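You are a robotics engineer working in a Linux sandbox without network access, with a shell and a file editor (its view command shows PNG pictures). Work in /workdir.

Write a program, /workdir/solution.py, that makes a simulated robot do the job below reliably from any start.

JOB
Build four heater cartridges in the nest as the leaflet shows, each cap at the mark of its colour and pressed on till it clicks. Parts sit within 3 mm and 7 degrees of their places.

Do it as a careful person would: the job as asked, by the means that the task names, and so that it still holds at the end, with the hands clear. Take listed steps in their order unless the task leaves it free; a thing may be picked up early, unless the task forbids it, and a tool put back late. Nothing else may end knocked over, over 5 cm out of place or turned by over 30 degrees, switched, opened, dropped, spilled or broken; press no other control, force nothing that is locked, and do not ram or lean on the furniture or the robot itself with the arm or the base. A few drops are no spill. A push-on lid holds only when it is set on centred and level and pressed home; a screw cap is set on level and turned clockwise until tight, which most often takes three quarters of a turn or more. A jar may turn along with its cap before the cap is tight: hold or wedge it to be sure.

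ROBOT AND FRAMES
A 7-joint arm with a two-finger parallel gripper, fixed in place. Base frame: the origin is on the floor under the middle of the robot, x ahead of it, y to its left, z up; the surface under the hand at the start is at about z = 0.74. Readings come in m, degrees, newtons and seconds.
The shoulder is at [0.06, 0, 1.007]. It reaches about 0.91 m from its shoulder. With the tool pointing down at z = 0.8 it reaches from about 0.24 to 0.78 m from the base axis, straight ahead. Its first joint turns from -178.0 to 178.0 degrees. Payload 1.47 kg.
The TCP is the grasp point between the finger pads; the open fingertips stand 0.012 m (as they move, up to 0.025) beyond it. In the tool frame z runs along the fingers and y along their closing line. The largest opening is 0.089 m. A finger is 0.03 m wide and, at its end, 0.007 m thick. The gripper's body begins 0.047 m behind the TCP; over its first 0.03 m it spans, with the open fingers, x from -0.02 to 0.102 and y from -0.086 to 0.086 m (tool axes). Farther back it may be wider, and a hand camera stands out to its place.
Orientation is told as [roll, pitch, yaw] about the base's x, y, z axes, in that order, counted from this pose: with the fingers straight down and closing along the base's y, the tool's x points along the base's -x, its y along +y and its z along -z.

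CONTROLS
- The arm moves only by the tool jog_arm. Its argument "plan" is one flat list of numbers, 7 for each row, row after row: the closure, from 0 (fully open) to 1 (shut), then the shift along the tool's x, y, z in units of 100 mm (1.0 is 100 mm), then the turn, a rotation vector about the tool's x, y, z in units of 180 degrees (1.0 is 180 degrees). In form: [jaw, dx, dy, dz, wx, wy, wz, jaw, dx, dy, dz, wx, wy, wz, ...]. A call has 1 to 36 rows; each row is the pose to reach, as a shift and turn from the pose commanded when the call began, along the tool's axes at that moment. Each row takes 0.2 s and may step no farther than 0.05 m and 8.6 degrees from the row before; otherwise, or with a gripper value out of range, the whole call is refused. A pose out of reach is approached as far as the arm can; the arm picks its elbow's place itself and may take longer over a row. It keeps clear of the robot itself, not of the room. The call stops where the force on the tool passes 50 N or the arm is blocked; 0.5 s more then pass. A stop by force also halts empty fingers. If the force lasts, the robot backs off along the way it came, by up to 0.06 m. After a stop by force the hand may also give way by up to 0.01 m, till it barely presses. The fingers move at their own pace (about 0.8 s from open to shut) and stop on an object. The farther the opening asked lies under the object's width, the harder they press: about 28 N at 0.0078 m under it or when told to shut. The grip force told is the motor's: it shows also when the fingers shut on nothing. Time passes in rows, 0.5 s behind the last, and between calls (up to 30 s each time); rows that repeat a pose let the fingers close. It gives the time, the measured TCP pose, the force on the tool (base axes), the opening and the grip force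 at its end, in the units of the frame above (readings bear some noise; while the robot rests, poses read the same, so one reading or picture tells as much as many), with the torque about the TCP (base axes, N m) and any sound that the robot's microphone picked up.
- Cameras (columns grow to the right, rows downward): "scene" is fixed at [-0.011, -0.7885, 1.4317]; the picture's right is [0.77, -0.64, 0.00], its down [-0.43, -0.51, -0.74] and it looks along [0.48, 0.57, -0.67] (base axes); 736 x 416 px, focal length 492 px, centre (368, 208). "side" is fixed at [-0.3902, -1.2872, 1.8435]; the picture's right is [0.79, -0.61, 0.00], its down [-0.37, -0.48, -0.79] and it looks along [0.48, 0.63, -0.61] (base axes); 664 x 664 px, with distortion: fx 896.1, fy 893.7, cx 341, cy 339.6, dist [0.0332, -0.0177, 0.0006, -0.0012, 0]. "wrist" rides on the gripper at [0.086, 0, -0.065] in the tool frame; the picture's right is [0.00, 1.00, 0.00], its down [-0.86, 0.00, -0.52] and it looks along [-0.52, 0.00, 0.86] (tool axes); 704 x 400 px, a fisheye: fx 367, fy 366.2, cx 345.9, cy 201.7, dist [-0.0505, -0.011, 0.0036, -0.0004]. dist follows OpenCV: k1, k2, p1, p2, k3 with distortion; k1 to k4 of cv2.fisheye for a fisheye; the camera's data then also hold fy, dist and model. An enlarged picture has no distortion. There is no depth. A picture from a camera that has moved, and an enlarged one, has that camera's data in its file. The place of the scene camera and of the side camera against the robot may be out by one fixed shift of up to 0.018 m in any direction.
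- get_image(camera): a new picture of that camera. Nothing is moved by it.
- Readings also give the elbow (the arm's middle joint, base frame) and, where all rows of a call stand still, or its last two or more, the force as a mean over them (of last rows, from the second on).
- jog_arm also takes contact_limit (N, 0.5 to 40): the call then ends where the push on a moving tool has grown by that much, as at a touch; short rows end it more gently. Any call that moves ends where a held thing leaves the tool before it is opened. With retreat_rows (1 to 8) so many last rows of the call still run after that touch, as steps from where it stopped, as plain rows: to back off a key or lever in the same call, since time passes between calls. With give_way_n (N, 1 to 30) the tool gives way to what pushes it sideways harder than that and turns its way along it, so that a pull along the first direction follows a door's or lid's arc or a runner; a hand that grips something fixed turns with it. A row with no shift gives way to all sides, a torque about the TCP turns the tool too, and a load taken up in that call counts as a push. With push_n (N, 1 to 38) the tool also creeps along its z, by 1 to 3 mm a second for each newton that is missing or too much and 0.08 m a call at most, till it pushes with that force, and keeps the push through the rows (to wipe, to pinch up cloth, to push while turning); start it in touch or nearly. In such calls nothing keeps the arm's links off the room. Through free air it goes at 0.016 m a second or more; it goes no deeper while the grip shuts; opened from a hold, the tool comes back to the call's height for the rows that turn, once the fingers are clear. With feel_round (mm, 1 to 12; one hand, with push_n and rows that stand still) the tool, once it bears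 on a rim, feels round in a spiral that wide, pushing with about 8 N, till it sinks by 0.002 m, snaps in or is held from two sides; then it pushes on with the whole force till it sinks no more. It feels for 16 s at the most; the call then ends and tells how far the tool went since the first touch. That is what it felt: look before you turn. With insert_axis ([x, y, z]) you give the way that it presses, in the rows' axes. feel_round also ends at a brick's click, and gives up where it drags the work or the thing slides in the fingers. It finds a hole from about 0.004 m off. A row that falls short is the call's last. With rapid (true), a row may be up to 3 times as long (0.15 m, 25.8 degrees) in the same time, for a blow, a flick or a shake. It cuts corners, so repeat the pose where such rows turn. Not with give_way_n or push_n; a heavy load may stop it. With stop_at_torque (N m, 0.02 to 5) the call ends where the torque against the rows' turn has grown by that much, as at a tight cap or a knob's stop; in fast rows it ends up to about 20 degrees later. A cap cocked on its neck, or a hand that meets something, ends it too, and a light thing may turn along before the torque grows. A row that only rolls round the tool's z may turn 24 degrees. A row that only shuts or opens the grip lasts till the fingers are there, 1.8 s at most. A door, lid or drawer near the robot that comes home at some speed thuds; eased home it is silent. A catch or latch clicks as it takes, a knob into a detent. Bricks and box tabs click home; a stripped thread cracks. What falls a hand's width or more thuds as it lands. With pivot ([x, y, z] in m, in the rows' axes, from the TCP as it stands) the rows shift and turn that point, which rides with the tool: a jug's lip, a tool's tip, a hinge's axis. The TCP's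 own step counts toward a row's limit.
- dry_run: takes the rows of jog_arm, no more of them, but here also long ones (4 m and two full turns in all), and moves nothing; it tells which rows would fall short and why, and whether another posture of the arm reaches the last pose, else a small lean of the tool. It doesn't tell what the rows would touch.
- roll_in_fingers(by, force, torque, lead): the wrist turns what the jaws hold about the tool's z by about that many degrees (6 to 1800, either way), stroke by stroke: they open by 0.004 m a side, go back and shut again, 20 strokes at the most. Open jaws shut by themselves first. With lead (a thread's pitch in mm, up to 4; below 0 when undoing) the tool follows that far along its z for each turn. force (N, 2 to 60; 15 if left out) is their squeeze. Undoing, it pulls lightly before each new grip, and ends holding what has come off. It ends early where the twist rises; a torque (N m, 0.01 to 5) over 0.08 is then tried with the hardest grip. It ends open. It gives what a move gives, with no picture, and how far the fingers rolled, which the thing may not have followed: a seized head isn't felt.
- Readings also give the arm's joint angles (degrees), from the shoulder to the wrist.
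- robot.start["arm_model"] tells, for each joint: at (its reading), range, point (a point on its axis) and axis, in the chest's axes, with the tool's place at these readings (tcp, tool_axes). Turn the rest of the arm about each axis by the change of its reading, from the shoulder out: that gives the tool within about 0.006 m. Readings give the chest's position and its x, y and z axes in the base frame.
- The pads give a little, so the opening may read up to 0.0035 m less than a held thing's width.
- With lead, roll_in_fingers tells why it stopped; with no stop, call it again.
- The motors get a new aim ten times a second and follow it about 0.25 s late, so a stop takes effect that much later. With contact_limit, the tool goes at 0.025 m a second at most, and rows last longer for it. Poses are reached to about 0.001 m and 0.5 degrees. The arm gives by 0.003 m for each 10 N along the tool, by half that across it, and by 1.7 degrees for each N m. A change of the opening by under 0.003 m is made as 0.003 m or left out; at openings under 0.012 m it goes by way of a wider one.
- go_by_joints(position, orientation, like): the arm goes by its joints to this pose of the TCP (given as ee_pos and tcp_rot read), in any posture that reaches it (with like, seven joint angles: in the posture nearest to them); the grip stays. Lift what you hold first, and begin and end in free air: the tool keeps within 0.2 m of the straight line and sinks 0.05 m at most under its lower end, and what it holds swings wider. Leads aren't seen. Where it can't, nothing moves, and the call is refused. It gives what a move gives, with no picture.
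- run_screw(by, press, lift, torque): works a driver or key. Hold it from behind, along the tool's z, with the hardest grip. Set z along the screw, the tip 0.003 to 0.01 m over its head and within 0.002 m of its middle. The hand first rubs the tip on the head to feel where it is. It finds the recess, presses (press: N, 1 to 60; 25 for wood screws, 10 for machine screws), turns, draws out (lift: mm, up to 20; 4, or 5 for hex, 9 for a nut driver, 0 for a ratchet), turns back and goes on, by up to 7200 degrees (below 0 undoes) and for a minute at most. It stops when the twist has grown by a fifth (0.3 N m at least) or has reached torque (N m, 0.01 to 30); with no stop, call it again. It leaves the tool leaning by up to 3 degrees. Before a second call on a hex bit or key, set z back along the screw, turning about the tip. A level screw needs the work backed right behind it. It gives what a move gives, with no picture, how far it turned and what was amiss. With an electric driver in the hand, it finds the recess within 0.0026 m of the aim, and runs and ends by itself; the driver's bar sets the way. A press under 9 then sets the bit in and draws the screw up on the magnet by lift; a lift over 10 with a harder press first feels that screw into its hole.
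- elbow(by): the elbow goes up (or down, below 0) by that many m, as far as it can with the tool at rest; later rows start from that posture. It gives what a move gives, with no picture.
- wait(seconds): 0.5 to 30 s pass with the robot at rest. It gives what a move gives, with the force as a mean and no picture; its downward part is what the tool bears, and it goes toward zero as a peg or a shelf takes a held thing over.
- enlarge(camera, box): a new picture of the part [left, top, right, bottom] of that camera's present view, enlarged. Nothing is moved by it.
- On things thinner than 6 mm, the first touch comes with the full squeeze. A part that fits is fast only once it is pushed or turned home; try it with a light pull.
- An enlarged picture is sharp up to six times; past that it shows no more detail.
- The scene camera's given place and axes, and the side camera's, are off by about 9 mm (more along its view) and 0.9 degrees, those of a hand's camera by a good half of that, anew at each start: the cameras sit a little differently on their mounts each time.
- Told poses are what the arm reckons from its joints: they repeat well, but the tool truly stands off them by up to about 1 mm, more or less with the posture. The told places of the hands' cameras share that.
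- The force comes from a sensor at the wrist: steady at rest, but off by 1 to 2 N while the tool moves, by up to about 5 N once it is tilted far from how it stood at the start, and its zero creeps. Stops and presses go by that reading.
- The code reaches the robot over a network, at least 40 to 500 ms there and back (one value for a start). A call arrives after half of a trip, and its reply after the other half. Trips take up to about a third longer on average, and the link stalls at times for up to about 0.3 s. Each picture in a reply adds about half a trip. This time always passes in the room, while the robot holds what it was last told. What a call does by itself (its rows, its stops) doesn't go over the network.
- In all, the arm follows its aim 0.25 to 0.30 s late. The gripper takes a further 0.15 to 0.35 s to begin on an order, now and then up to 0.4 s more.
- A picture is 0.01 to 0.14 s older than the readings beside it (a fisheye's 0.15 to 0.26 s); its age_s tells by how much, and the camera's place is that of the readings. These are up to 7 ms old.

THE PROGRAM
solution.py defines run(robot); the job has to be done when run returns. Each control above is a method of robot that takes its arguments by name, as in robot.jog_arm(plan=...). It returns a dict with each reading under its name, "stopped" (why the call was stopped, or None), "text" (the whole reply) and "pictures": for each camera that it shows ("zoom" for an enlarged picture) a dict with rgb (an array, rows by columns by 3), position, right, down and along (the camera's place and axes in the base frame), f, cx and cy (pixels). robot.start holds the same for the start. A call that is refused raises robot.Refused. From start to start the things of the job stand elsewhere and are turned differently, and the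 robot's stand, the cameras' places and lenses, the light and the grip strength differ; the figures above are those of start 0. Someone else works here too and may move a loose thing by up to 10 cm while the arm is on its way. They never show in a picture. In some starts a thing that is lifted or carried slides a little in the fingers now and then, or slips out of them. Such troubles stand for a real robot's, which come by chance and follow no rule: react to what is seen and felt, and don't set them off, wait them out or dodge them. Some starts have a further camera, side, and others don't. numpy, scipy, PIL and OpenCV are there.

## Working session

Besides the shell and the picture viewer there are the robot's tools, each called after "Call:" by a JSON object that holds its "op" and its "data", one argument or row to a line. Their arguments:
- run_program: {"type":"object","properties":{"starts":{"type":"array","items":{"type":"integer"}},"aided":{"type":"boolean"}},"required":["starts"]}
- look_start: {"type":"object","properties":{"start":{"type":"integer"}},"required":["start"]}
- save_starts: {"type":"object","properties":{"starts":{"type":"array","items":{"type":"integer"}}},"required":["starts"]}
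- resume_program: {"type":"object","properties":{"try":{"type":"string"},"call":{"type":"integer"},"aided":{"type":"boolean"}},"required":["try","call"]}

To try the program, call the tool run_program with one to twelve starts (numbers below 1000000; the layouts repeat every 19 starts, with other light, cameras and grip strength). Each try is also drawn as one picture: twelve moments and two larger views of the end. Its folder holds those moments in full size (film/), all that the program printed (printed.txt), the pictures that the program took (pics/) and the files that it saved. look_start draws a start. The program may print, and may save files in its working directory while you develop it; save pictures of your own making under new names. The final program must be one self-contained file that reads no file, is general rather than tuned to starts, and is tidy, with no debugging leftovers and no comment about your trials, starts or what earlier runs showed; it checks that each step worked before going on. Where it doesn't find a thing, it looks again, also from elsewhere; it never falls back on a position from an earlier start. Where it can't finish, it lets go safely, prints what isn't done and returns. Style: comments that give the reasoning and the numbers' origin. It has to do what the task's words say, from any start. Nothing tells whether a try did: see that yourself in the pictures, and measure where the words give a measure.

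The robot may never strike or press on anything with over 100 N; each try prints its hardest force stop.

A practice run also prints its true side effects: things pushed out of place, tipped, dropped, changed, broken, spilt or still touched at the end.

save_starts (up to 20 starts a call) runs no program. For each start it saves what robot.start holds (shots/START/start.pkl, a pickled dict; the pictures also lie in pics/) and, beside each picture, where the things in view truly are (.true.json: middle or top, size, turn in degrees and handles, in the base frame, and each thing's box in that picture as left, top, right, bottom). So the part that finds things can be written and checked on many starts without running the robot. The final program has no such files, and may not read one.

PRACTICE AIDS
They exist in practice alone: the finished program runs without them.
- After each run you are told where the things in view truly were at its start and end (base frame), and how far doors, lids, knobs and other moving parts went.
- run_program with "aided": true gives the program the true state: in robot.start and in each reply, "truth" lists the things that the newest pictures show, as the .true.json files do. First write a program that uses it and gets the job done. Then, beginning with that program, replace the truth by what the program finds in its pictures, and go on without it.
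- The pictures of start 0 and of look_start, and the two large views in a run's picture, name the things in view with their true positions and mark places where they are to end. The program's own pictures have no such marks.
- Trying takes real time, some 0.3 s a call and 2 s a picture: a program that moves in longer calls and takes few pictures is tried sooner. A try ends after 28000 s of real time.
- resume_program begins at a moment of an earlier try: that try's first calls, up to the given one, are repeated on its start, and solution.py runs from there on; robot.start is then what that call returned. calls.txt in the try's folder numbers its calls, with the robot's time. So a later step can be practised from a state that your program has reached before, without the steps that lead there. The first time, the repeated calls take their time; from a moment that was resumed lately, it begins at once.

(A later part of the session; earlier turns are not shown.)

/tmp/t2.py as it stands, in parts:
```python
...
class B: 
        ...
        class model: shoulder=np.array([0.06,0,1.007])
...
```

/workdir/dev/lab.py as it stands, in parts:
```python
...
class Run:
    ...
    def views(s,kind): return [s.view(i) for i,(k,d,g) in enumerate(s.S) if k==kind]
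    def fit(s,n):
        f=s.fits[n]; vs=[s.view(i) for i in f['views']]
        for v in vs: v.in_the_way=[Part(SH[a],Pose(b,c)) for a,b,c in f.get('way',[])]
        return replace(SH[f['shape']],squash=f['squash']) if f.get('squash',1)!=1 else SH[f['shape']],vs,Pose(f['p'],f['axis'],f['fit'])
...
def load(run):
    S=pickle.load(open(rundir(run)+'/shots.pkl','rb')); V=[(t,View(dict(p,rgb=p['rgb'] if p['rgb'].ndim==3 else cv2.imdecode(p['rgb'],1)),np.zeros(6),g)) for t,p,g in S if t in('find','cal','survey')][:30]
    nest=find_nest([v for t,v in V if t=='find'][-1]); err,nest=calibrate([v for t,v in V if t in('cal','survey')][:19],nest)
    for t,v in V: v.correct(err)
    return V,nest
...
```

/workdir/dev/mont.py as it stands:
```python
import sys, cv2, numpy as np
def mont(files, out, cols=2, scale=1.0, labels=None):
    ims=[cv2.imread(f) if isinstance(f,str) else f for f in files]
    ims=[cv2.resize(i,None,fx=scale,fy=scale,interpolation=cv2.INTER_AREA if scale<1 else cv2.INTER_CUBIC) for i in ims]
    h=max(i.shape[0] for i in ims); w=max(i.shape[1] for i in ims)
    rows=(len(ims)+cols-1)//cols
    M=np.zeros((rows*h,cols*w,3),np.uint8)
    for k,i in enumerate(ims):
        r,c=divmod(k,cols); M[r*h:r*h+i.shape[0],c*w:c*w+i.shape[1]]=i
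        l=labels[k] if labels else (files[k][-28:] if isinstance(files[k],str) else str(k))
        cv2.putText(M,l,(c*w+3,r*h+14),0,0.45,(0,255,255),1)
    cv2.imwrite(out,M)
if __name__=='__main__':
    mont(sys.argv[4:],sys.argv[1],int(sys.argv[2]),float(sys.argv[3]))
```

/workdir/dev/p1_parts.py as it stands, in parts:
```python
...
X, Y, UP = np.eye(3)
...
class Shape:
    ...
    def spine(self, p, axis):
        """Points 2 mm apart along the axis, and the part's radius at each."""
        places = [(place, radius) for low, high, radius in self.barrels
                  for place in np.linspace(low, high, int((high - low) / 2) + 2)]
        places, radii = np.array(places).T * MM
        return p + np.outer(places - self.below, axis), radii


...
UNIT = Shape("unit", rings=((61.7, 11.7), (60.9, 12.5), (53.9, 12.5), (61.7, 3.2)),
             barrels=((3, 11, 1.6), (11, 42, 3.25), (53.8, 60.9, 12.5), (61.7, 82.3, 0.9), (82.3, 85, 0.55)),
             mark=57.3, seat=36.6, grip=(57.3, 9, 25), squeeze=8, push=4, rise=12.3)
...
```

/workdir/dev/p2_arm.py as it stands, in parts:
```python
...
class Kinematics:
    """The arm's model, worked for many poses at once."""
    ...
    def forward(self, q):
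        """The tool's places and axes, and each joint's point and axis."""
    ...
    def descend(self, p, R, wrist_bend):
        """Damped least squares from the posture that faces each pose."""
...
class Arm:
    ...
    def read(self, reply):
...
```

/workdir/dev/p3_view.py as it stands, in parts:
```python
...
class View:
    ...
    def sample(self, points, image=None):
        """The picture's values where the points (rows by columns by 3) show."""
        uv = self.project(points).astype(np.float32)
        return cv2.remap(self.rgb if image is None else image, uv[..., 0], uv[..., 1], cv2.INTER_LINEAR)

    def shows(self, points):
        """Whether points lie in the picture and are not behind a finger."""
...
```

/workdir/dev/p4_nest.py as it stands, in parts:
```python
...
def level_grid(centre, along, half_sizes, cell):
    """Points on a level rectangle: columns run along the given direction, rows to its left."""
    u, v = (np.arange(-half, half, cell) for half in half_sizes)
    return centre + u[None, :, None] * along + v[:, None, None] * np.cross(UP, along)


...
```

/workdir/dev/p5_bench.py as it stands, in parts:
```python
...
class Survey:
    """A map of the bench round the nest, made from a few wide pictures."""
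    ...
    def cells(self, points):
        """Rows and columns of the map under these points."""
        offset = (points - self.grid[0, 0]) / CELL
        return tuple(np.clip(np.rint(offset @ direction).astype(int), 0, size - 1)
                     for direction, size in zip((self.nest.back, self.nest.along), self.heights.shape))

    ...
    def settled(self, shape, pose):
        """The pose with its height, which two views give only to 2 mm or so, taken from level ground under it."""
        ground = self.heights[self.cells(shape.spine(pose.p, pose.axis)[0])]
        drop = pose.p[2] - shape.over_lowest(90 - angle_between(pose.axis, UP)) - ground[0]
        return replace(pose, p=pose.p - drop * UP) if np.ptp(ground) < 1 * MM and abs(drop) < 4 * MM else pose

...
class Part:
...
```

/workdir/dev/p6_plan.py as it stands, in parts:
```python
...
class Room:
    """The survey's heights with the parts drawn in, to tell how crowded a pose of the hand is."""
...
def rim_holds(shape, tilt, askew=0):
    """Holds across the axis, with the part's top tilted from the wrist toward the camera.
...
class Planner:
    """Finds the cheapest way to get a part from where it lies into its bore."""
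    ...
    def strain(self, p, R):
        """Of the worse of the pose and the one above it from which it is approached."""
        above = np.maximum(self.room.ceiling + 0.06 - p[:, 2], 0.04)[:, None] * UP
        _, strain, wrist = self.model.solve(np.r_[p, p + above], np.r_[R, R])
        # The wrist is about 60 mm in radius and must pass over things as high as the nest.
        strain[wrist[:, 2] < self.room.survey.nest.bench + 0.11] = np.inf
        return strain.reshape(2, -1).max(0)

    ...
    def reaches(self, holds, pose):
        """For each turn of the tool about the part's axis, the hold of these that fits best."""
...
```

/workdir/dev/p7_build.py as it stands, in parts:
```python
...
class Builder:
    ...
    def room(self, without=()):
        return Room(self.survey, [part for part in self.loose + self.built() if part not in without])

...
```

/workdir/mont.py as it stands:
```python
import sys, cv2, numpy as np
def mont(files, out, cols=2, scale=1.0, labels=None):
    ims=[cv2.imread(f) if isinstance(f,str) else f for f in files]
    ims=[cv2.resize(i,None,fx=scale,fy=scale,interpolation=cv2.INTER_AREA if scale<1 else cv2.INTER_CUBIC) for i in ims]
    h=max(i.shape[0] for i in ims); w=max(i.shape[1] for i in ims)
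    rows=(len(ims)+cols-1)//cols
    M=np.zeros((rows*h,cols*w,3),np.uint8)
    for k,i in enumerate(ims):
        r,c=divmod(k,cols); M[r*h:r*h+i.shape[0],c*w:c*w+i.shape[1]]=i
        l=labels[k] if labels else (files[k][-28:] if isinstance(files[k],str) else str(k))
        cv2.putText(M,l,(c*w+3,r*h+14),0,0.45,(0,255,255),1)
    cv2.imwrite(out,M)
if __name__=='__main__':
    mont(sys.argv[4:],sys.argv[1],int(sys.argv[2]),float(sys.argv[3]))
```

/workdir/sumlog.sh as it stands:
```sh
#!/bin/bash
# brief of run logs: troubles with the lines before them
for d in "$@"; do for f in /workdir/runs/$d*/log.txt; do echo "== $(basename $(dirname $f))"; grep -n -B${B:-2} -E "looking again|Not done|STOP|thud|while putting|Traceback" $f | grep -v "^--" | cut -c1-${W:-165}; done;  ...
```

```bash
cd /workdir; B=4 ./sumlog.sh 014; tail -3 runs/014_start3/reads.txt
```

```text
== 014_start1
38-  #23 t170 held shell fit 0.74 p [0.3794 0.3895 0.8062] off-vertical 0.3 hand [0.1 0.2 6.2] 
39-  #24 t175 seated shell fit 0.87 p [0.3792 0.3899 0.8066] off-vertical 0.0 off [-0.1  0.4 -0.1]
40-wick blue: at [0.2052 0.4786 0.7855] [0. 0. 1.] fit 0.55 tilt -0 [ 0.  0. 10.] cost 0.0 
41-  #25 t179 pick wick fit 0.74 p [0.2057 0.4773 0.787 ] off-vertical 0.0 
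42:    STOP 185.1 stopped in row 3: the held thing left the tool; the commanded pose is now the measured one
139-  #85 t553 seated contact fit 0.84 p [0.4199 0.3479 0.8213] off-vertical 0.0 off [-0.4 -0.7 -0.4]
140-contact red: at [0.5043 0.0454 0.7545] [0. 0. 1.] fit 0.58 tilt -0 [ 0.  0. 18.] cost 0.0 
141-  #86 t559 pick contact fit 0.92 p [0.5049 0.0453 0.7551] off-vertical 0.0 
142-    grip 12.7 17.6 f [-0.19  0.08  0.46]
143:red contact: the contact is not in the fingers; looking again
144:    STOP 565.5 stopped in row 1: the held thing left the tool; the commanded pose is now the measured one
218-    press [-0.8 -3.2 15.6] [ 0.6  0.1 -0.7] []
219-    press [-0.8 -3.2 18.4] [ 0.4  0.1 -1. ] []
220-    heard snap 790.1
221-    press [-2.1 -2.8 20.3] [-0.4  0.9 -2.4] ['snap']
222:    STOP 791.2 stopped in row 2: the held thing left the tool; the commanded pose is now the measured one
== 014_start3
1-    go_by_joints no: it found no way there; nothing moved [-0.097 -0.589  1.04 ] [ 0. 23. 75.] [-105.    9.    0.  102.    0.   46.    0.]
2:Not done: the arm was stopped on its way: the arm fell short
== 014_start4
188-    press [-2.3 -1.4 14.8] [-0.3  0.4 -1.8] ['snap']
189-  #112 t930 seated cap fit 0.83 p [0.5375 0.3712 0.8172] off-vertical 0.0 off [0.5 0.3 0.9]
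190-cap green: at [0.6865 0.0822 0.7629] [0. 0. 1.] fit 0.78 tilt -0 [ 4.  0. 12.] cost 0.3 
191-  #113 t939 pick cap fit 0.02 p [0.6686 0.0872 0.7496] off-vertical 0.0 
192:green cap: the cap is no longer where it was seen; looking again
== 014_start5
32-  #19 t178 held shell fit 0.80 p [0.4908 0.0059 0.809 ] off-vertical 0.3 hand [-1.   0.1  7.5] 
33-  #20 t185 seated shell fit 0.89 p [0.4909 0.0062 0.8088] off-vertical 0.0 off [-0.7  0.1  0.1]
34-wick blue: at [0.4168 0.1633 0.7881] [0. 0. 1.] fit 0.56 tilt -0 [ 0.  0. 10.] cost 0.0 
35-  #21 t189 pick wick fit 0.85 p [0.417  0.1631 0.7895] off-vertical 0.0 
36:    STOP 195.4 stopped in row 3: the held thing left the tool; the commanded pose is now the measured one
37-    grip 21.7 9.4 f [ 0.24 -0.31  0.22]
38:    STOP 197.3 stopped in row 2: the held thing left the tool; the commanded pose is now the measured one
39:blue wick: the wick is not in the fingers; looking again
57-  #32 t300 held wick fit 0.80 p [ 0.4907 -0.1096  0.8237] off-vertical 0.4 hand [-0.7  0.1 11. ] 
58-  #33 t306 seated wick fit 0.80 p [ 0.491  -0.1098  0.7932] off-vertical 0.0 off [-0.4  0.1  0.6]
59-wick yellow: at [0.4169 0.1643 0.789 ] [0. 0. 1.] fit 0.65 tilt -0 [ 0.  0. 10.] cost 0.0 
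60-  #34 t311 pick wick fit 0.89 p [0.4177 0.1638 0.7896] off-vertical 0.0 
61:    STOP 317.9 stopped in row 3: the held thing left the tool; the commanded pose is now the measured one
66-  #37 t328 held wick fit 0.73 p [ 0.493  -0.0524  0.8271] off-vertical 2.1 hand [3.6 0.3 7.8] 
67-  #38 t334 seated wick fit 0.82 p [ 0.4903 -0.0519  0.7934] off-vertical 0.0 off [-1.2 -0.1  0.8]
68-wick red: at [0.3777 0.3214 0.7883] [0. 0. 1.] fit 0.62 tilt -0 [ 0.  0. 10.] cost 0.0 
69-  #39 t341 pick wick fit 0.83 p [0.3791 0.3203 0.7896] off-vertical 0.0 
70:    STOP 347.0 stopped in row 3: the held thing left the tool; the commanded pose is now the measured one
71-    grip 27.2 0.1 f [ 0.27  0.05 -0.35]
72:red wick: the wick is not in the fingers; looking again
83-stock [('shell', []), ('wick', [0.41, 0.38, 0.35]), ('unit', [0.61, 0.54, 0.53, 0.51]), ('contact', [0.63, 0.61, 0.58, 0.56]), ('cap', [0.78, 0.72, 0.7, 0.61])] 2
84-  #47 t604 inspect wick fit 0.13 p [ 0.2372 -0.0523  0.7531] off-vertical 89.9 
85-  #48 t612 inspect wick fit 0.13 p [ 0.3277 -0.2312  0.7272] off-vertical 99.7 
86-  #49 t618 inspect wick fit 0.10 p [ 0.4729 -0.2713  0.7387] off-vertical 94.6 
87:Not done: no wick is to be seen
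== 014_start6
== 014_start7
33-  #20 t196 seated shell fit 0.92 p [0.4926 0.0063 0.8075] off-vertical 0.0 off [-0.4  0.1 -0.3]
34-wick blue: at [0.4533 0.1463 0.7876] [0. 0. 1.] fit 0.66 tilt -0 [ 0.  0. 10.] cost 0.0 
35-  #21 t200 pick wick fit 0.86 p [0.4533 0.1466 0.7879] off-vertical 0.0 
36-    grip 17.7 8.1 f [-0.25 -0.05  1.9 ]
37:blue wick: the wick is not in the fingers; looking again
71-  #43 t488 inspect wick fit 0.78 p [ 0.4635 -0.1678  0.7694] off-vertical 179.9 
72-stock [('shell', []), ('wick', [0.33, 0.33]), ('unit', [0.58, 0.55, 0.52, 0.51]), ('contact', [0.62, 0.6, 0.59, 0.57]), ('cap', [0.75, 0.71, 0.69, 0.64])] 32s nes
73-  #44 t552 inspect wick fit 0.29 p [0.3649 0.322  0.7447] off-vertical 116.3 
74-  #45 t561 inspect wick fit 0.24 p [ 0.5026 -0.5076  0.7364] off-vertical 97.4 
75:Not done: no hold on the wick leads to its place
44.3 0.0077 0.6082 1.04 0.2 22.9 -85.1 91.4 8.8 3.9 102.2 -1.1 46.1 0.7 0.3 0.2 -0.2 0.0888 0
49.8 -0.0168 0.3219 1.04 -0.1 23 -132.6 -14.7 47.2 147.3 139.1 -46.4 86.9 98.9 -0.2 0.1 0.1 0.0888 0
51.3 -0.0165 0.3217 0.9901 0 22.9 -132.5 -15.3 47.2 143.4 146.1 -49.8 80.3 102 0.1 0.6 -0.2 0.0888 0
```

```bash
cd /workdir && p(){ awk -v a=$2 -v b=$3 '$1>=a && $1<=b {print $1,$4,"f",$17,"gap",$18,"grip",$19}' runs/$1/reads.txt | tr '\n' ';'; echo; echo; }; p 014_start5 192 204; p 014_start5 314 330; p 014_start5 344 352; p 014_start7 202 214; p 014_start1 182 200; p 014_start1 561 568; grep -h -A1 "pick wick" runs/014*/log.txt | grep grip | tr '\n' ' ' | sed 's/f \[[^]]*\]//g'; python3 -c "
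exec(open('dev/lab.py').read())
r=Run('014_start3'); V=r.views('find'); os.remove('/tmp/a.png'); mont([v.rgb[...,::-1] for v in V[:4]],'/tmp/a.png',2,1)
"
```

```text
192.7 0.7991 f 0 gap 0.0355 grip 0.1;195.4 0.7996 f 0.1 gap 0.0217 grip 9.4;197.3 0.8342 f -0.6 gap 0.0173 grip 0.1;198.5 0.8695 f -0.6 gap 0.0173 grip 0;201.2 0.8913 f -0.2 gap 0.0173 grip 0;203.2 0.8897 f -0.4 gap 0.0173 grip 0.1;

314.7 0.7992 f -0.4 gap 0.0348 grip 0;317.9 0.7997 f 0 gap 0.0192 grip 4.5;319.1 0.8348 f -0.6 gap 0.0184 grip 5.5;320.6 0.8896 f -0.6 gap 0.0184 grip 5.9;322.2 0.89 f -0.6 gap 0.0184 grip 6.2;323.5 0.8747 f -0.5 gap 0.0184 grip 5.7;325.4 0.8686 f -0.4 gap 0.0184 grip 5.8;327.8 0.8347 f -0.4 gap 0.0184 grip 5.9;

344.4 0.7985 f -0.3 gap 0.0376 grip 0.1;347 0.7991 f -0.4 gap 0.0272 grip 0.1;348.7 0.8343 f -0.6 gap 0.0188 grip 6.6;350 0.8491 f -0.5 gap 0.0192 grip 5.5;352 0.891 f -0.7 gap 0.0192 grip 6.5;

202.1 0.8194 f 0.3 gap 0.0357 grip 0.1;203.9 0.798 f 0.3 gap 0.0357 grip 0.1;206.3 0.7985 f 2.9 gap 0.0177 grip 8.1;207.6 0.8326 f 0.3 gap 0.019 grip 4.6;208.9 0.8489 f 0.2 gap 0.019 grip 4.9;211.1 0.8898 f 0.2 gap 0.0187 grip 5.3;

182.4 0.7967 f 0.2 gap 0.0356 grip 0;185.1 0.7972 f 0.4 gap 0.0224 grip 8.2;186.7 0.8325 f 0 gap 0.0189 grip 5.3;188.1 0.8886 f 0.1 gap 0.0189 grip 5.3;189.8 0.888 f 0 gap 0.0189 grip 4.8;190.8 0.8724 f 0.6 gap 0.0189 grip 5.7;192.4 0.8675 f 0.2 gap 0.0189 grip 4.8;194.6 0.8332 f 0.1 gap 0.0185 grip 5.4;196.7 0.8334 f 0.2 gap 0.0345 grip 0;197.8 0.8688 f 0.3 gap 0.0345 grip 0.1;199.5 0.8883 f 0.2 gap 0.0345 grip 0.1;

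562.1 0.7731 f 0.6 gap 0.0256 grip 0;563.9 0.7732 f 0.4 gap 0.0127 grip 17.6;565 0.8076 f 0.9 gap 0.006 grip 0;565.5 0.8089 f 1.3 gap 0.0056 grip 0.1;566.9 0.8727 f 0.5 gap 0.0056 grip 0;

    grip 19.2 4.4      grip 18.9 4.6      grip 18.5 5.0      grip 19.6 3.5      grip 19.2 4.4      grip 19.2 3.2      grip 19.2 3.8      grip 18.4 5.9      grip 19.2 6.4      grip 19.2 5.3      grip 19.2 5.1      grip 18.8 6.3      grip 19.2 5.3      grip 17.7 8.1      grip 19.0 3.4      grip 18.4 5.1      grip 18.7 5.7  
```

View /tmp/a.png

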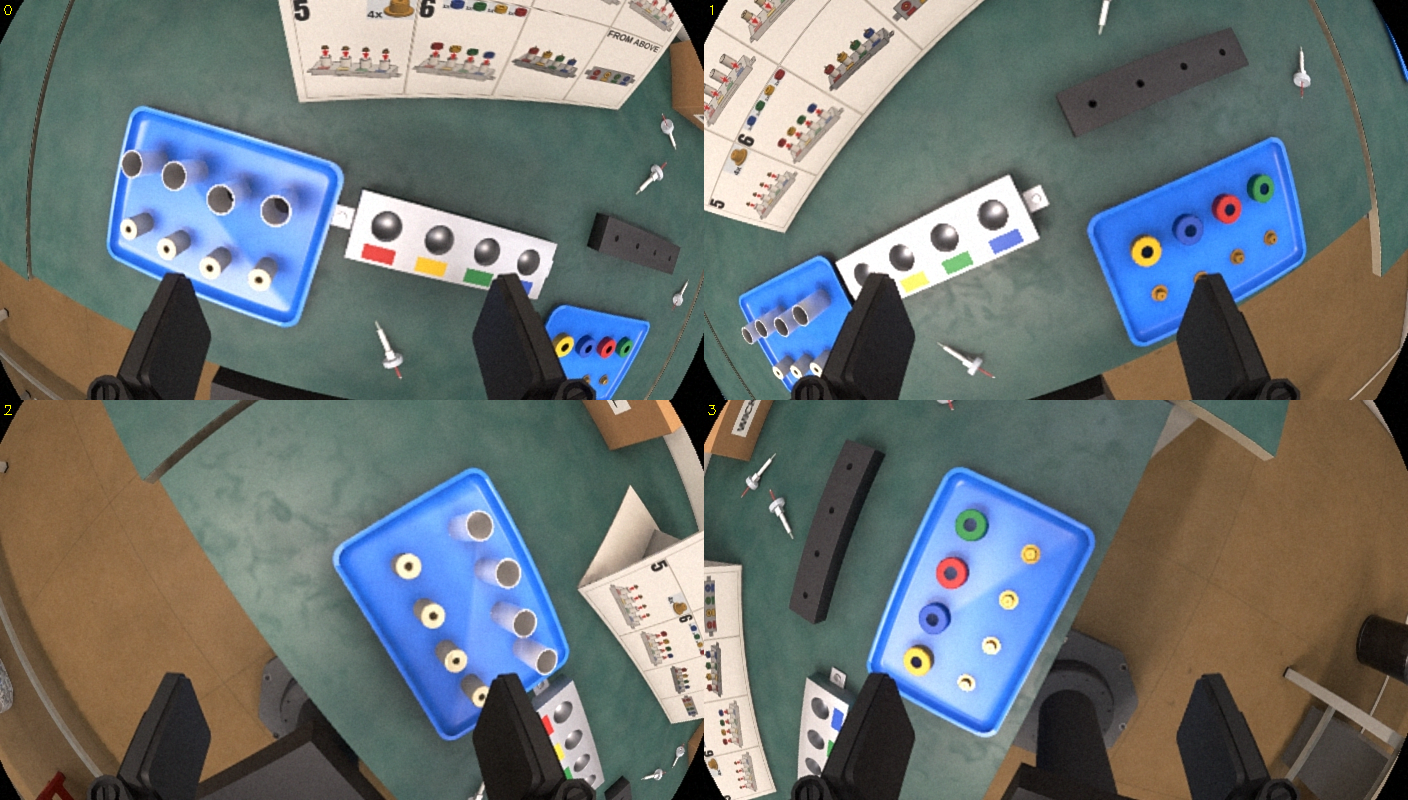

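```bash
cd /workdir && python3 -c "
exec(open('dev/lab.py').read())
r=Run('014_start7'); sh,vs,p=r.fit(43); ims=[v.rgb[...,::-1] for v in vs]
r=Run('011_start0'); ims+=[r.fit(38)[1][0].rgb[...,::-1],r.fit(39)[1][0].rgb[...,::-1]]
V=r.views('survey')[-9:]
for v in (V[3],V[8]):
    g=level_grid(np.array([.46,-.245,.775]),Y*-1,(.07,.07),.0002); ims.append(v.sample(g)[::-1,:,::-1])
os.remove('/tmp/a.png'); mont(ims,'/tmp/a.png',3,.6)
"; grep -h -E "^(unit|stock)|inspect|no:" runs/014_start[46]/log.txt | cut -c1-150
```

```text
stock [('shell', [0.68, 0.67, 0.67, 0.59]), ('wick', [0.68, 0.66, 0.66, 0.64]), ('unit', [0.56, 0.56, 0.55, 0.51]), ('contact', [0.63, 0.61, 0.6, 0.57
  #57 t430 inspect unit fit 0.63 p [0.863  0.2453 0.7524] off-vertical 79.3 
unit blue: at [0.863  0.2453 0.7522] [ 0.81 -0.56  0.19] fit 0.63 tilt 180 [ 0.  0. 32.] cost 2.2 lay 0.9
  #59 t467 inspect unit fit 0.62 p [0.3921 0.2788 0.7536] off-vertical 78.6 
unit blue: at [0.3921 0.2788 0.7522] [ 0.98 -0.02  0.2 ] fit 0.62 tilt 60 [ 4.  0. 18.] cost 0.8 
    go_by_joints no: it found no way there; nothing moved [0.524 0.36  0.988] [   0.   60. -140.] [ 35.   6.  -0. 141. -10. -27.   6.]
  #65 t517 inspect unit fit 0.55 p [0.5751 0.4588 0.7518] off-vertical 78.6 
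unit green: at [0.5751 0.4588 0.7522] [ 0.32 -0.93  0.2 ] fit 0.55 tilt 60 [ 8.  0. 18.] cost 2.8 
    go_by_joints no: it found no way there; nothing moved [0.481 0.4   0.972] [   0.   60. -140.] [ 48.   8.  -0. 142.  13. -31.  -8.]
  #71 t570 inspect unit fit 0.61 p [0.8456 0.3091 0.753 ] off-vertical 78.7 
unit yellow: at [0.8456 0.3091 0.7522] [0.97 0.15 0.2 ] fit 0.61 tilt 120 [-8.  0. 18.] cost 2.2 lay 1.7
  #73 t609 inspect unit fit 0.59 p [0.2922 0.3824 0.7532] off-vertical 78.3 
unit yellow: at [0.2922 0.3824 0.7522] [-0.    0.98  0.2 ] fit 0.59 tilt 60 [ 4.  0. 18.] cost 0.8 
    go_by_joints no: it found no way there; nothing moved [0.444 0.44  1.015] [   0.   60. -130.] [ 47.   2.   0. 141.  -7. -23.   5.]
  #79 t658 inspect unit fit 0.54 p [0.6663 0.3695 0.7525] off-vertical 76.8 
unit red: at [0.6663 0.3695 0.7532] [ 0.96 -0.14  0.23] fit 0.54 tilt 180 [-6.  0. 32.] cost 1.3 lay 0.9
  #81 t698 inspect unit fit 0.63 p [0.3907 0.2791 0.7525] off-vertical 78.4 
unit red: at [0.3907 0.2791 0.7522] [ 0.98 -0.04  0.2 ] fit 0.63 tilt 60 [ 4.  0. 18.] cost 0.8 
    go_by_joints no: it found no way there; nothing moved [0.403 0.481 1.015] [   0.   60. -130.] [ 62.   4.  -0. 138.  27. -23. -19.]
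stock [('shell', []), ('wick', []), ('unit', []), ('contact', []), ('cap', [0.76, 0.72, 0.68])] 3s nest [0.4755 0.4324 0.7693] err [ 2.9  2.8  0.8 -7.
stock [('shell', [0.68, 0.64, 0.58, 0.51]), ('wick', [0.71, 0.69, 0.67, 0.63]), ('unit', [0.57, 0.56, 0.56, 0.54]), ('contact', [0.67, 0.63, 0.59, 0.5
  #45 t331 inspect unit fit 0.70 p [ 0.8045 -0.0673  0.7518] off-vertical 77.6 
unit blue: at [ 0.8045 -0.0673  0.7525] [-0.74  0.64  0.21] fit 0.70 tilt -30 [-8.  0. 16.] cost 1.7 
  #51 t370 inspect unit fit 0.66 p [0.5191 0.0116 0.7528] off-vertical 78.0 
unit green: at [0.5191 0.0116 0.7523] [ 0.68 -0.7   0.21] fit 0.66 tilt 60 [ 4.  0. 18.] cost 0.8 
    go_by_joints no: it found no way there; nothing moved [0.516 0.298 1.015] [   0.   60. -150.] [ 40.  -4.   0. 148.  20. -24. -14.]
  #57 t416 inspect unit fit 0.59 p [0.9221 0.1127 0.7543] off-vertical 77.8 
  #58 t423 inspect unit fit 0.67 p [ 0.6143 -0.1128  0.7524] off-vertical 77.3 
unit yellow: at [ 0.6143 -0.1128  0.7528] [-0.71 -0.67  0.22] fit 0.67 tilt 50 [ 8.  0. 16.] cost 1.2 
    go_by_joints no: it found no way there; nothing moved [0.477 0.337 0.933] [   0.   50. -140.] [ 37.   3.   0. 149.  -6. -21.   3.]
  #64 t469 inspect unit fit 0.59 p [0.9235 0.1124 0.7527] off-vertical 78.3 
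stock [('shell', []), ('wick', []), ('unit', [0.56]), ('contact', [0.64, 0.64, 0.58, 0.57]), ('cap', [0.75, 0.74, 0.72, 0.72])] 16s nest [0.5103 0.328
  #65 t524 inspect unit fit 0.57 p [0.922  0.1125 0.754 ] off-vertical 77.3 
stock [('shell', []), ('wick', []), ('unit', [0.53, 0.27, 0.24]), ('contact', [0.63, 0.61, 0.6, 0.57]), ('cap', [0.77, 0.76, 0.73, 0.71])] 51s nest [0
  #66 t596 inspect unit fit 0.57 p [0.9215 0.1119 0.7546] off-vertical 77.0 
  #67 t605 inspect unit fit 0.16 p [0.5924 0.0091 0.7462] off-vertical 98.3 
  #68 t615 inspect unit fit 0.39 p [0.8468 0.4919 0.8297] off-vertical 136.1 
stock [('shell', []), ('wick', []), ('unit', [0.61, 0.44, 0.35, 0.33, 0.31, 0.26]), ('contact', [0.63, 0.62, 0.61, 0.59]), ('cap', [0.75, 0.75, 0.73, 
  #69 t684 inspect unit fit 0.60 p [0.9237 0.1122 0.7519] off-vertical 78.4 
unit red: at [0.9237 0.1122 0.7523] [ 0.83 -0.53  0.2 ] fit 0.60 tilt 130 [-8.  0. 21.] cost 6.8 lay 1.7
  #71 t722 inspect unit fit 0.57 p [0.295  0.5107 0.7568] off-vertical 78.2 
unit red: at [0.295  0.5107 0.7563] [0.49 0.85 0.2 ] fit 0.57 tilt 60 [ 4.  0. 18.] cost 0.7 
    go_by_joints no: it found no way there; nothing moved [0.439 0.375 1.015] [   0.   60. -130.] [ 35.  -6.  -0. 149. -31. -25.  21.]
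```

View /tmp/a.png

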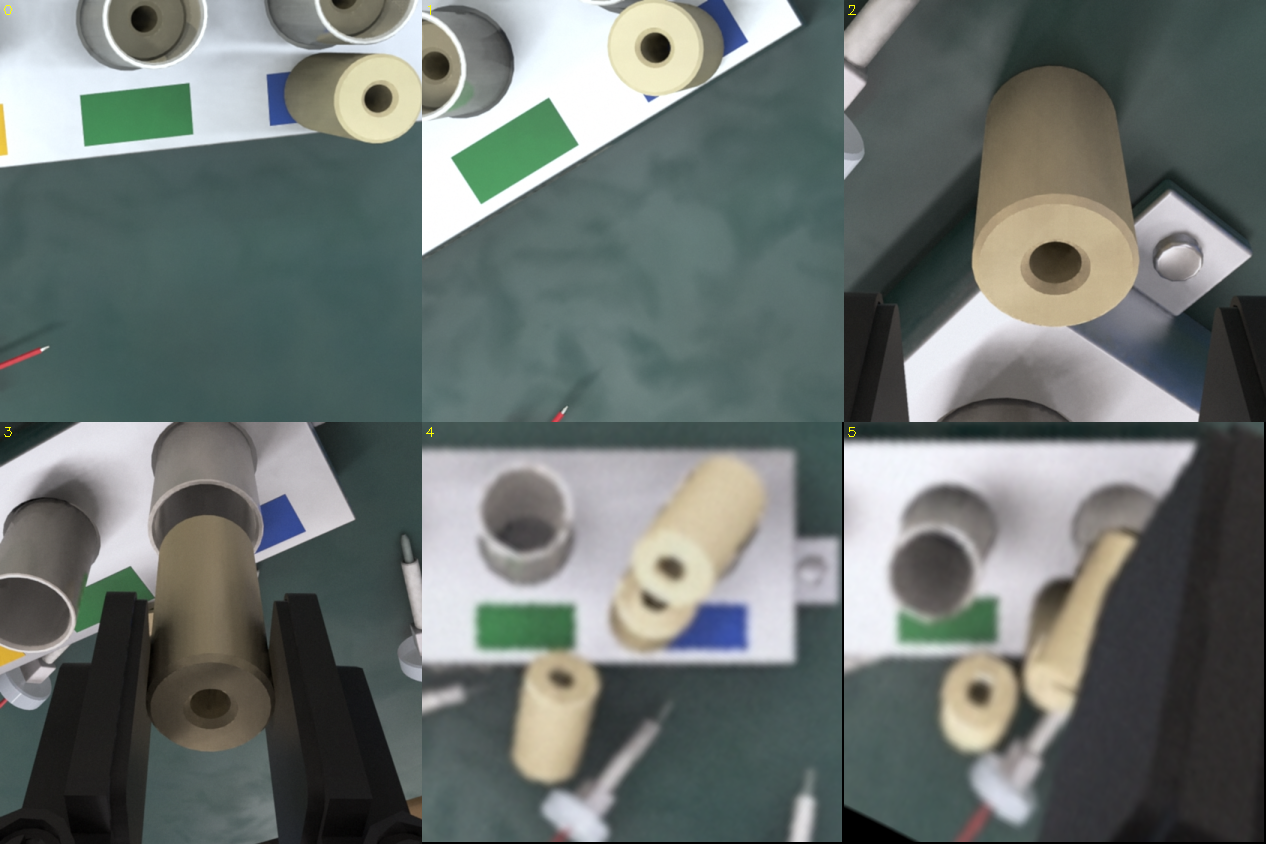

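```bash
cd /workdir && cat >> dev/lab.py <<'EOF'
def start_of(st): return pickle.load(open(f'/workdir/shots/{st}/start.pkl','rb'))
def mapimg(S,parts=(),pts=None,scale=1.3):
    im=np.median([np.where(v.shows(S.grid)[...,None],v.sample(S.grid),np.nan) for v in S.views],0) if 0 else np.nanmedian([np.where(v.shows(S.grid)[...,None],v.sample(S.grid),np.nan) for v in S.views],0)
    im=np.nan_to_num(im).astype(np.uint8)[...,::-1].copy(); h=S.heights-S.nest.bench
    for lv,c in ((.002,(255,255,0)),(.02,(0,255,0)),(.05,(0,0,255)),(.15,(255,0,255))):
        cv2.drawContours(im,cv2.findContours((h>lv).astype(np.uint8),cv2.RETR_LIST,cv2.CHAIN_APPROX_NONE)[0],-1,c,1)
    for p in parts:
        r,c=S.cells(p.shape.spine(p.pose.p,p.pose.axis)[0]); im[r,c]=(0,0,255)
    if pts is not None: r,c=S.cells(pts); im[r,c]=(0,255,255)
    return cv2.resize(im[::-1],None,fx=scale,fy=scale)
EOF
cat > /tmp/t.py <<'EOF'
import warnings; warnings.simplefilter('ignore')
exec(open('dev/lab.py').read())
r=Run('014_start6'); V,nest=load('014_start6'); sv=r.views('survey'); model=Kinematics(start_of(6)); print(model.span,model.shoulder)
S=Survey(sv[:11],nest); sh,vs,pose=r.fit(64); pose=S.settled(UNIT,pose)
pl=Planner(model,Room(S,[])); pl.room.ceiling=0.835
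for tilt in list(range(100,181,10))+[-170,-100,-60,-50,-40,-30]:
    rs=pl.reaches(rim_holds(UNIT,tilt),pose); c=np.array([x.cost for x in rs]); 
    st=pl.strain(np.array([x.p for x in rs]),np.array([x.R for x in rs]))
    ok=np.isfinite(c)|np.isfinite(st)
    print(tilt,[(round(a,1),round(b,1),round(np.degrees(np.arccos(-x.R[2,2])))) for a,b,x in zip(c,st,rs) if np.isfinite(b) or a<2.5][:7])
os.remove('/tmp/a.png'); mont([mapimg(S,[Part(UNIT,pose)],scale=1.6)],'/tmp/a.png',1)
EOF
python3 /tmp/t.py
```

```text
0.6488969355835627 [ 0.0601 -0.0001  1.007 ]
100 [(1.8, inf, 24), (0.8, inf, 22), (1.8, inf, 24)]
110 [(1.0, inf, 32), (inf, 1.4, 51), (inf, 1.6, 59), (inf, 1.8, 67), (inf, 2.0, 76)]
120 [(1.1, inf, 42), (inf, 1.5, 51), (inf, 2.2, 71), (inf, 2.2, 79)]
130 [(2.2, inf, 52), (inf, 1.9, 59), (inf, 3.5, 83)]
140 []
150 [(inf, 3.4, 76)]
160 []
170 []Traceback (most recent call last):
  File "/tmp/t.py", line 8, in <module>
    st=pl.strain(np.array([x.p for x in rs]),np.array([x.R for x in rs]))
  File "/workdir/dev/p6_plan.py", line 152, in strain
    above = np.maximum(self.room.ceiling + 0.06 - p[:, 2], 0.04)[:, None] * UP
                                                  ~^^^^^^
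IndexError: too many indices for array: array is 1-dimensional, but 2 were indexed
```

```bash
cd /workdir && cat > /tmp/t.py <<'EOF'
import warnings; warnings.simplefilter('ignore')
exec(open('dev/lab.py').read())
r=Run('014_start6'); V,nest=load('014_start6'); sv=r.views('survey'); model=Kinematics(start_of(6)); print(np.degrees(model.limits).T)
S=Survey(sv[:11],nest); sh,vs,pose=r.fit(64); pose=S.settled(UNIT,pose)
pl=Planner(model,Room(S,[])); pl.room.ceiling=0.835
for tilt in (120,130,140,150,-40,-30,-20):
    rs=pl.reaches(rim_holds(UNIT,tilt),pose); 
    for x in sorted(rs,key=lambda x:x.R[2,2])[:2]:
        for up in (0,0.14):
          for wb in (1.,-.8):
            q,s,w=model.descend((x.p+up*UP)[None],x.R[None],wb); 
            if wb==1 or s[0]<np.inf: print(tilt,round(x.cost,1),round(np.degrees(np.arccos(-x.R[2,2]))),up,wb,np.degrees(q[0]).round(),s.round(1),'slack',round(1e3*(model.span-np.linalg.norm(w-model.shoulder))),'miss',round(1e3*np.linalg.norm(model.forward(q)[0]-x.p-up*UP),1))
        break
os.remove('/tmp/a.png'); mont([mapimg(S,[Part(UNIT,pose)],scale=1.6)],'/tmp/a.png',1)
EOF
python3 /tmp/t.py
```

```text
[[-175. -116. -175.   -3. -175.  -95. -175.]
 [ 175.  118.  175.  181.  175.  178.  175.]]
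120 1.1 42 0 1.0 [ 15.  89. -14.  19. -22.  46.  63.] [inf] slack 9 miss 34.7
120 1.1 42 0.14 1.0 [ 14.  81.  -7.  11. -25.  59.  55.] [inf] slack 3 miss 33.7
130 2.2 52 0 1.0 [ 15.  83.  -8.  32. -49.  39.  82.] [inf] slack 4 miss 28.4
130 2.2 52 0.14 1.0 [ 16.  82.  -7.  14. -38.  53.  64.] [inf] slack 1 miss 13.0
140 inf 62 0 1.0 [ 15.  98.  -5.  11. -62.  44.  88.] [inf] slack 2 miss 19.8
140 inf 62 0.14 1.0 [ 16.  78.   0.  27. -64.  47.  83.] [inf] slack 0 miss 0.0
150 inf 72 0 1.0 [ 16.  89.  -2.  30. -90.  45. 112.] [inf] slack 4 miss 21.7
150 inf 72 0.14 1.0 [ 16.  73.   0.  37. -84.  46. 102.] [2.] slack 5 miss 0.0
-40 1.1 38 0 1.0 [  -0.   86.    6.   11.   13.  102. -143.] [inf] slack 3 miss 233.1
-40 1.1 38 0.14 1.0 [  -1.   77.    6.   11.   14.  110. -140.] [inf] slack 3 miss 243.0
-30 1.3 48 0 1.0 [  -2.   86.    7.   11.   15.  108. -143.] [inf] slack 3 miss 262.1
-30 1.3 48 0.14 1.0 [  -3.   78.    7.   11.   17.  116. -140.] [inf] slack 3 miss 270.5
-20 1.3 58 0 1.0 [  -4.   88.    8.   11.   18.  114. -142.] [inf] slack 3 miss 288.3
-20 1.3 58 0.14 1.0 [  -5.   79.    9.   11.   19.  121. -139.] [inf] slack 3 miss 294.8
```

View /tmp/a.png

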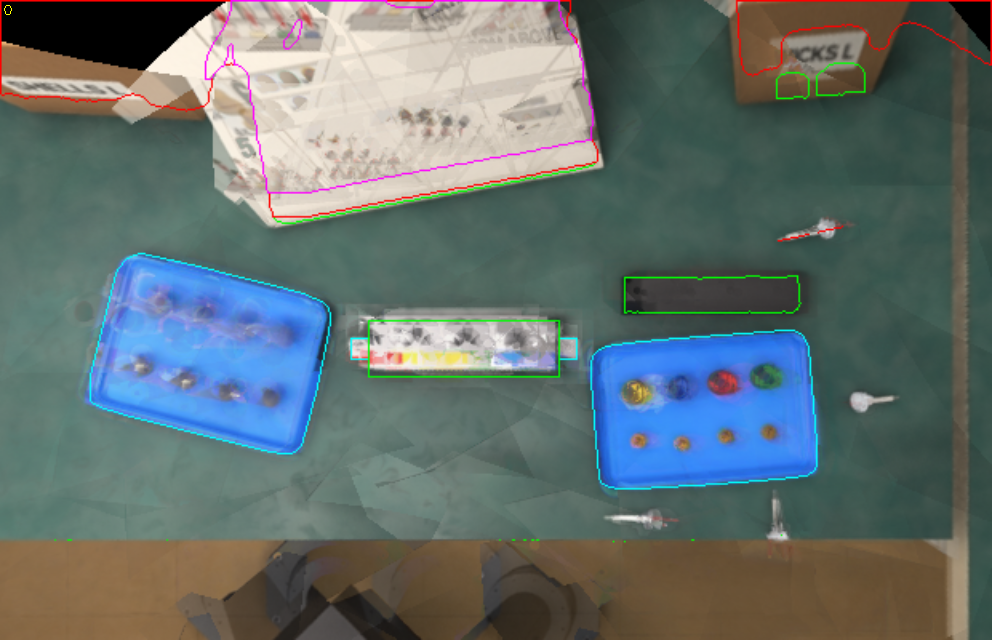

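```bash
cd /workdir && ls && wc -l dev/*.py && cat build.sh
```

```text
build.sh
dev
mont.py
pics
runs
sh.py
shots
solution.py
start0
sumlog.sh
    80 dev/base0.py
    40 dev/cal0.py
    63 dev/debug.py
    14 dev/e1.py
    19 dev/e2.py
    35 dev/e3.py
    32 dev/e4.py
    30 dev/e5.py
    28 dev/e6.py
     6 dev/ed.py
    46 dev/geo.py
     9 dev/geo2.py
    53 dev/lab.py
    14 dev/mont.py
   137 dev/p1_parts.py
   169 dev/p2_arm.py
   229 dev/p3_view.py
   102 dev/p4_nest.py
   164 dev/p5_bench.py
   222 dev/p6_plan.py
   484 dev/p7_build.py
    31 dev/t1.py
    34 dev/t2.py
    21 dev/t3.py
    17 dev/t4.py
    18 dev/t5.py
    16 dev/t6.py
  2113 total
#!/bin/bash
# build.sh: development build; build.sh final: without the development lines
cd /workdir
if [ "$1" = final ]; then cat dev/p[0-9]_*.py | grep -v '#DEV$' > solution.py; else cat dev/p[0-9]_*.py dev/debug.py > solution.py; fi
python3 -c "import ast;ast.parse(open('solution.py').read())" && wc -l solution.py
```

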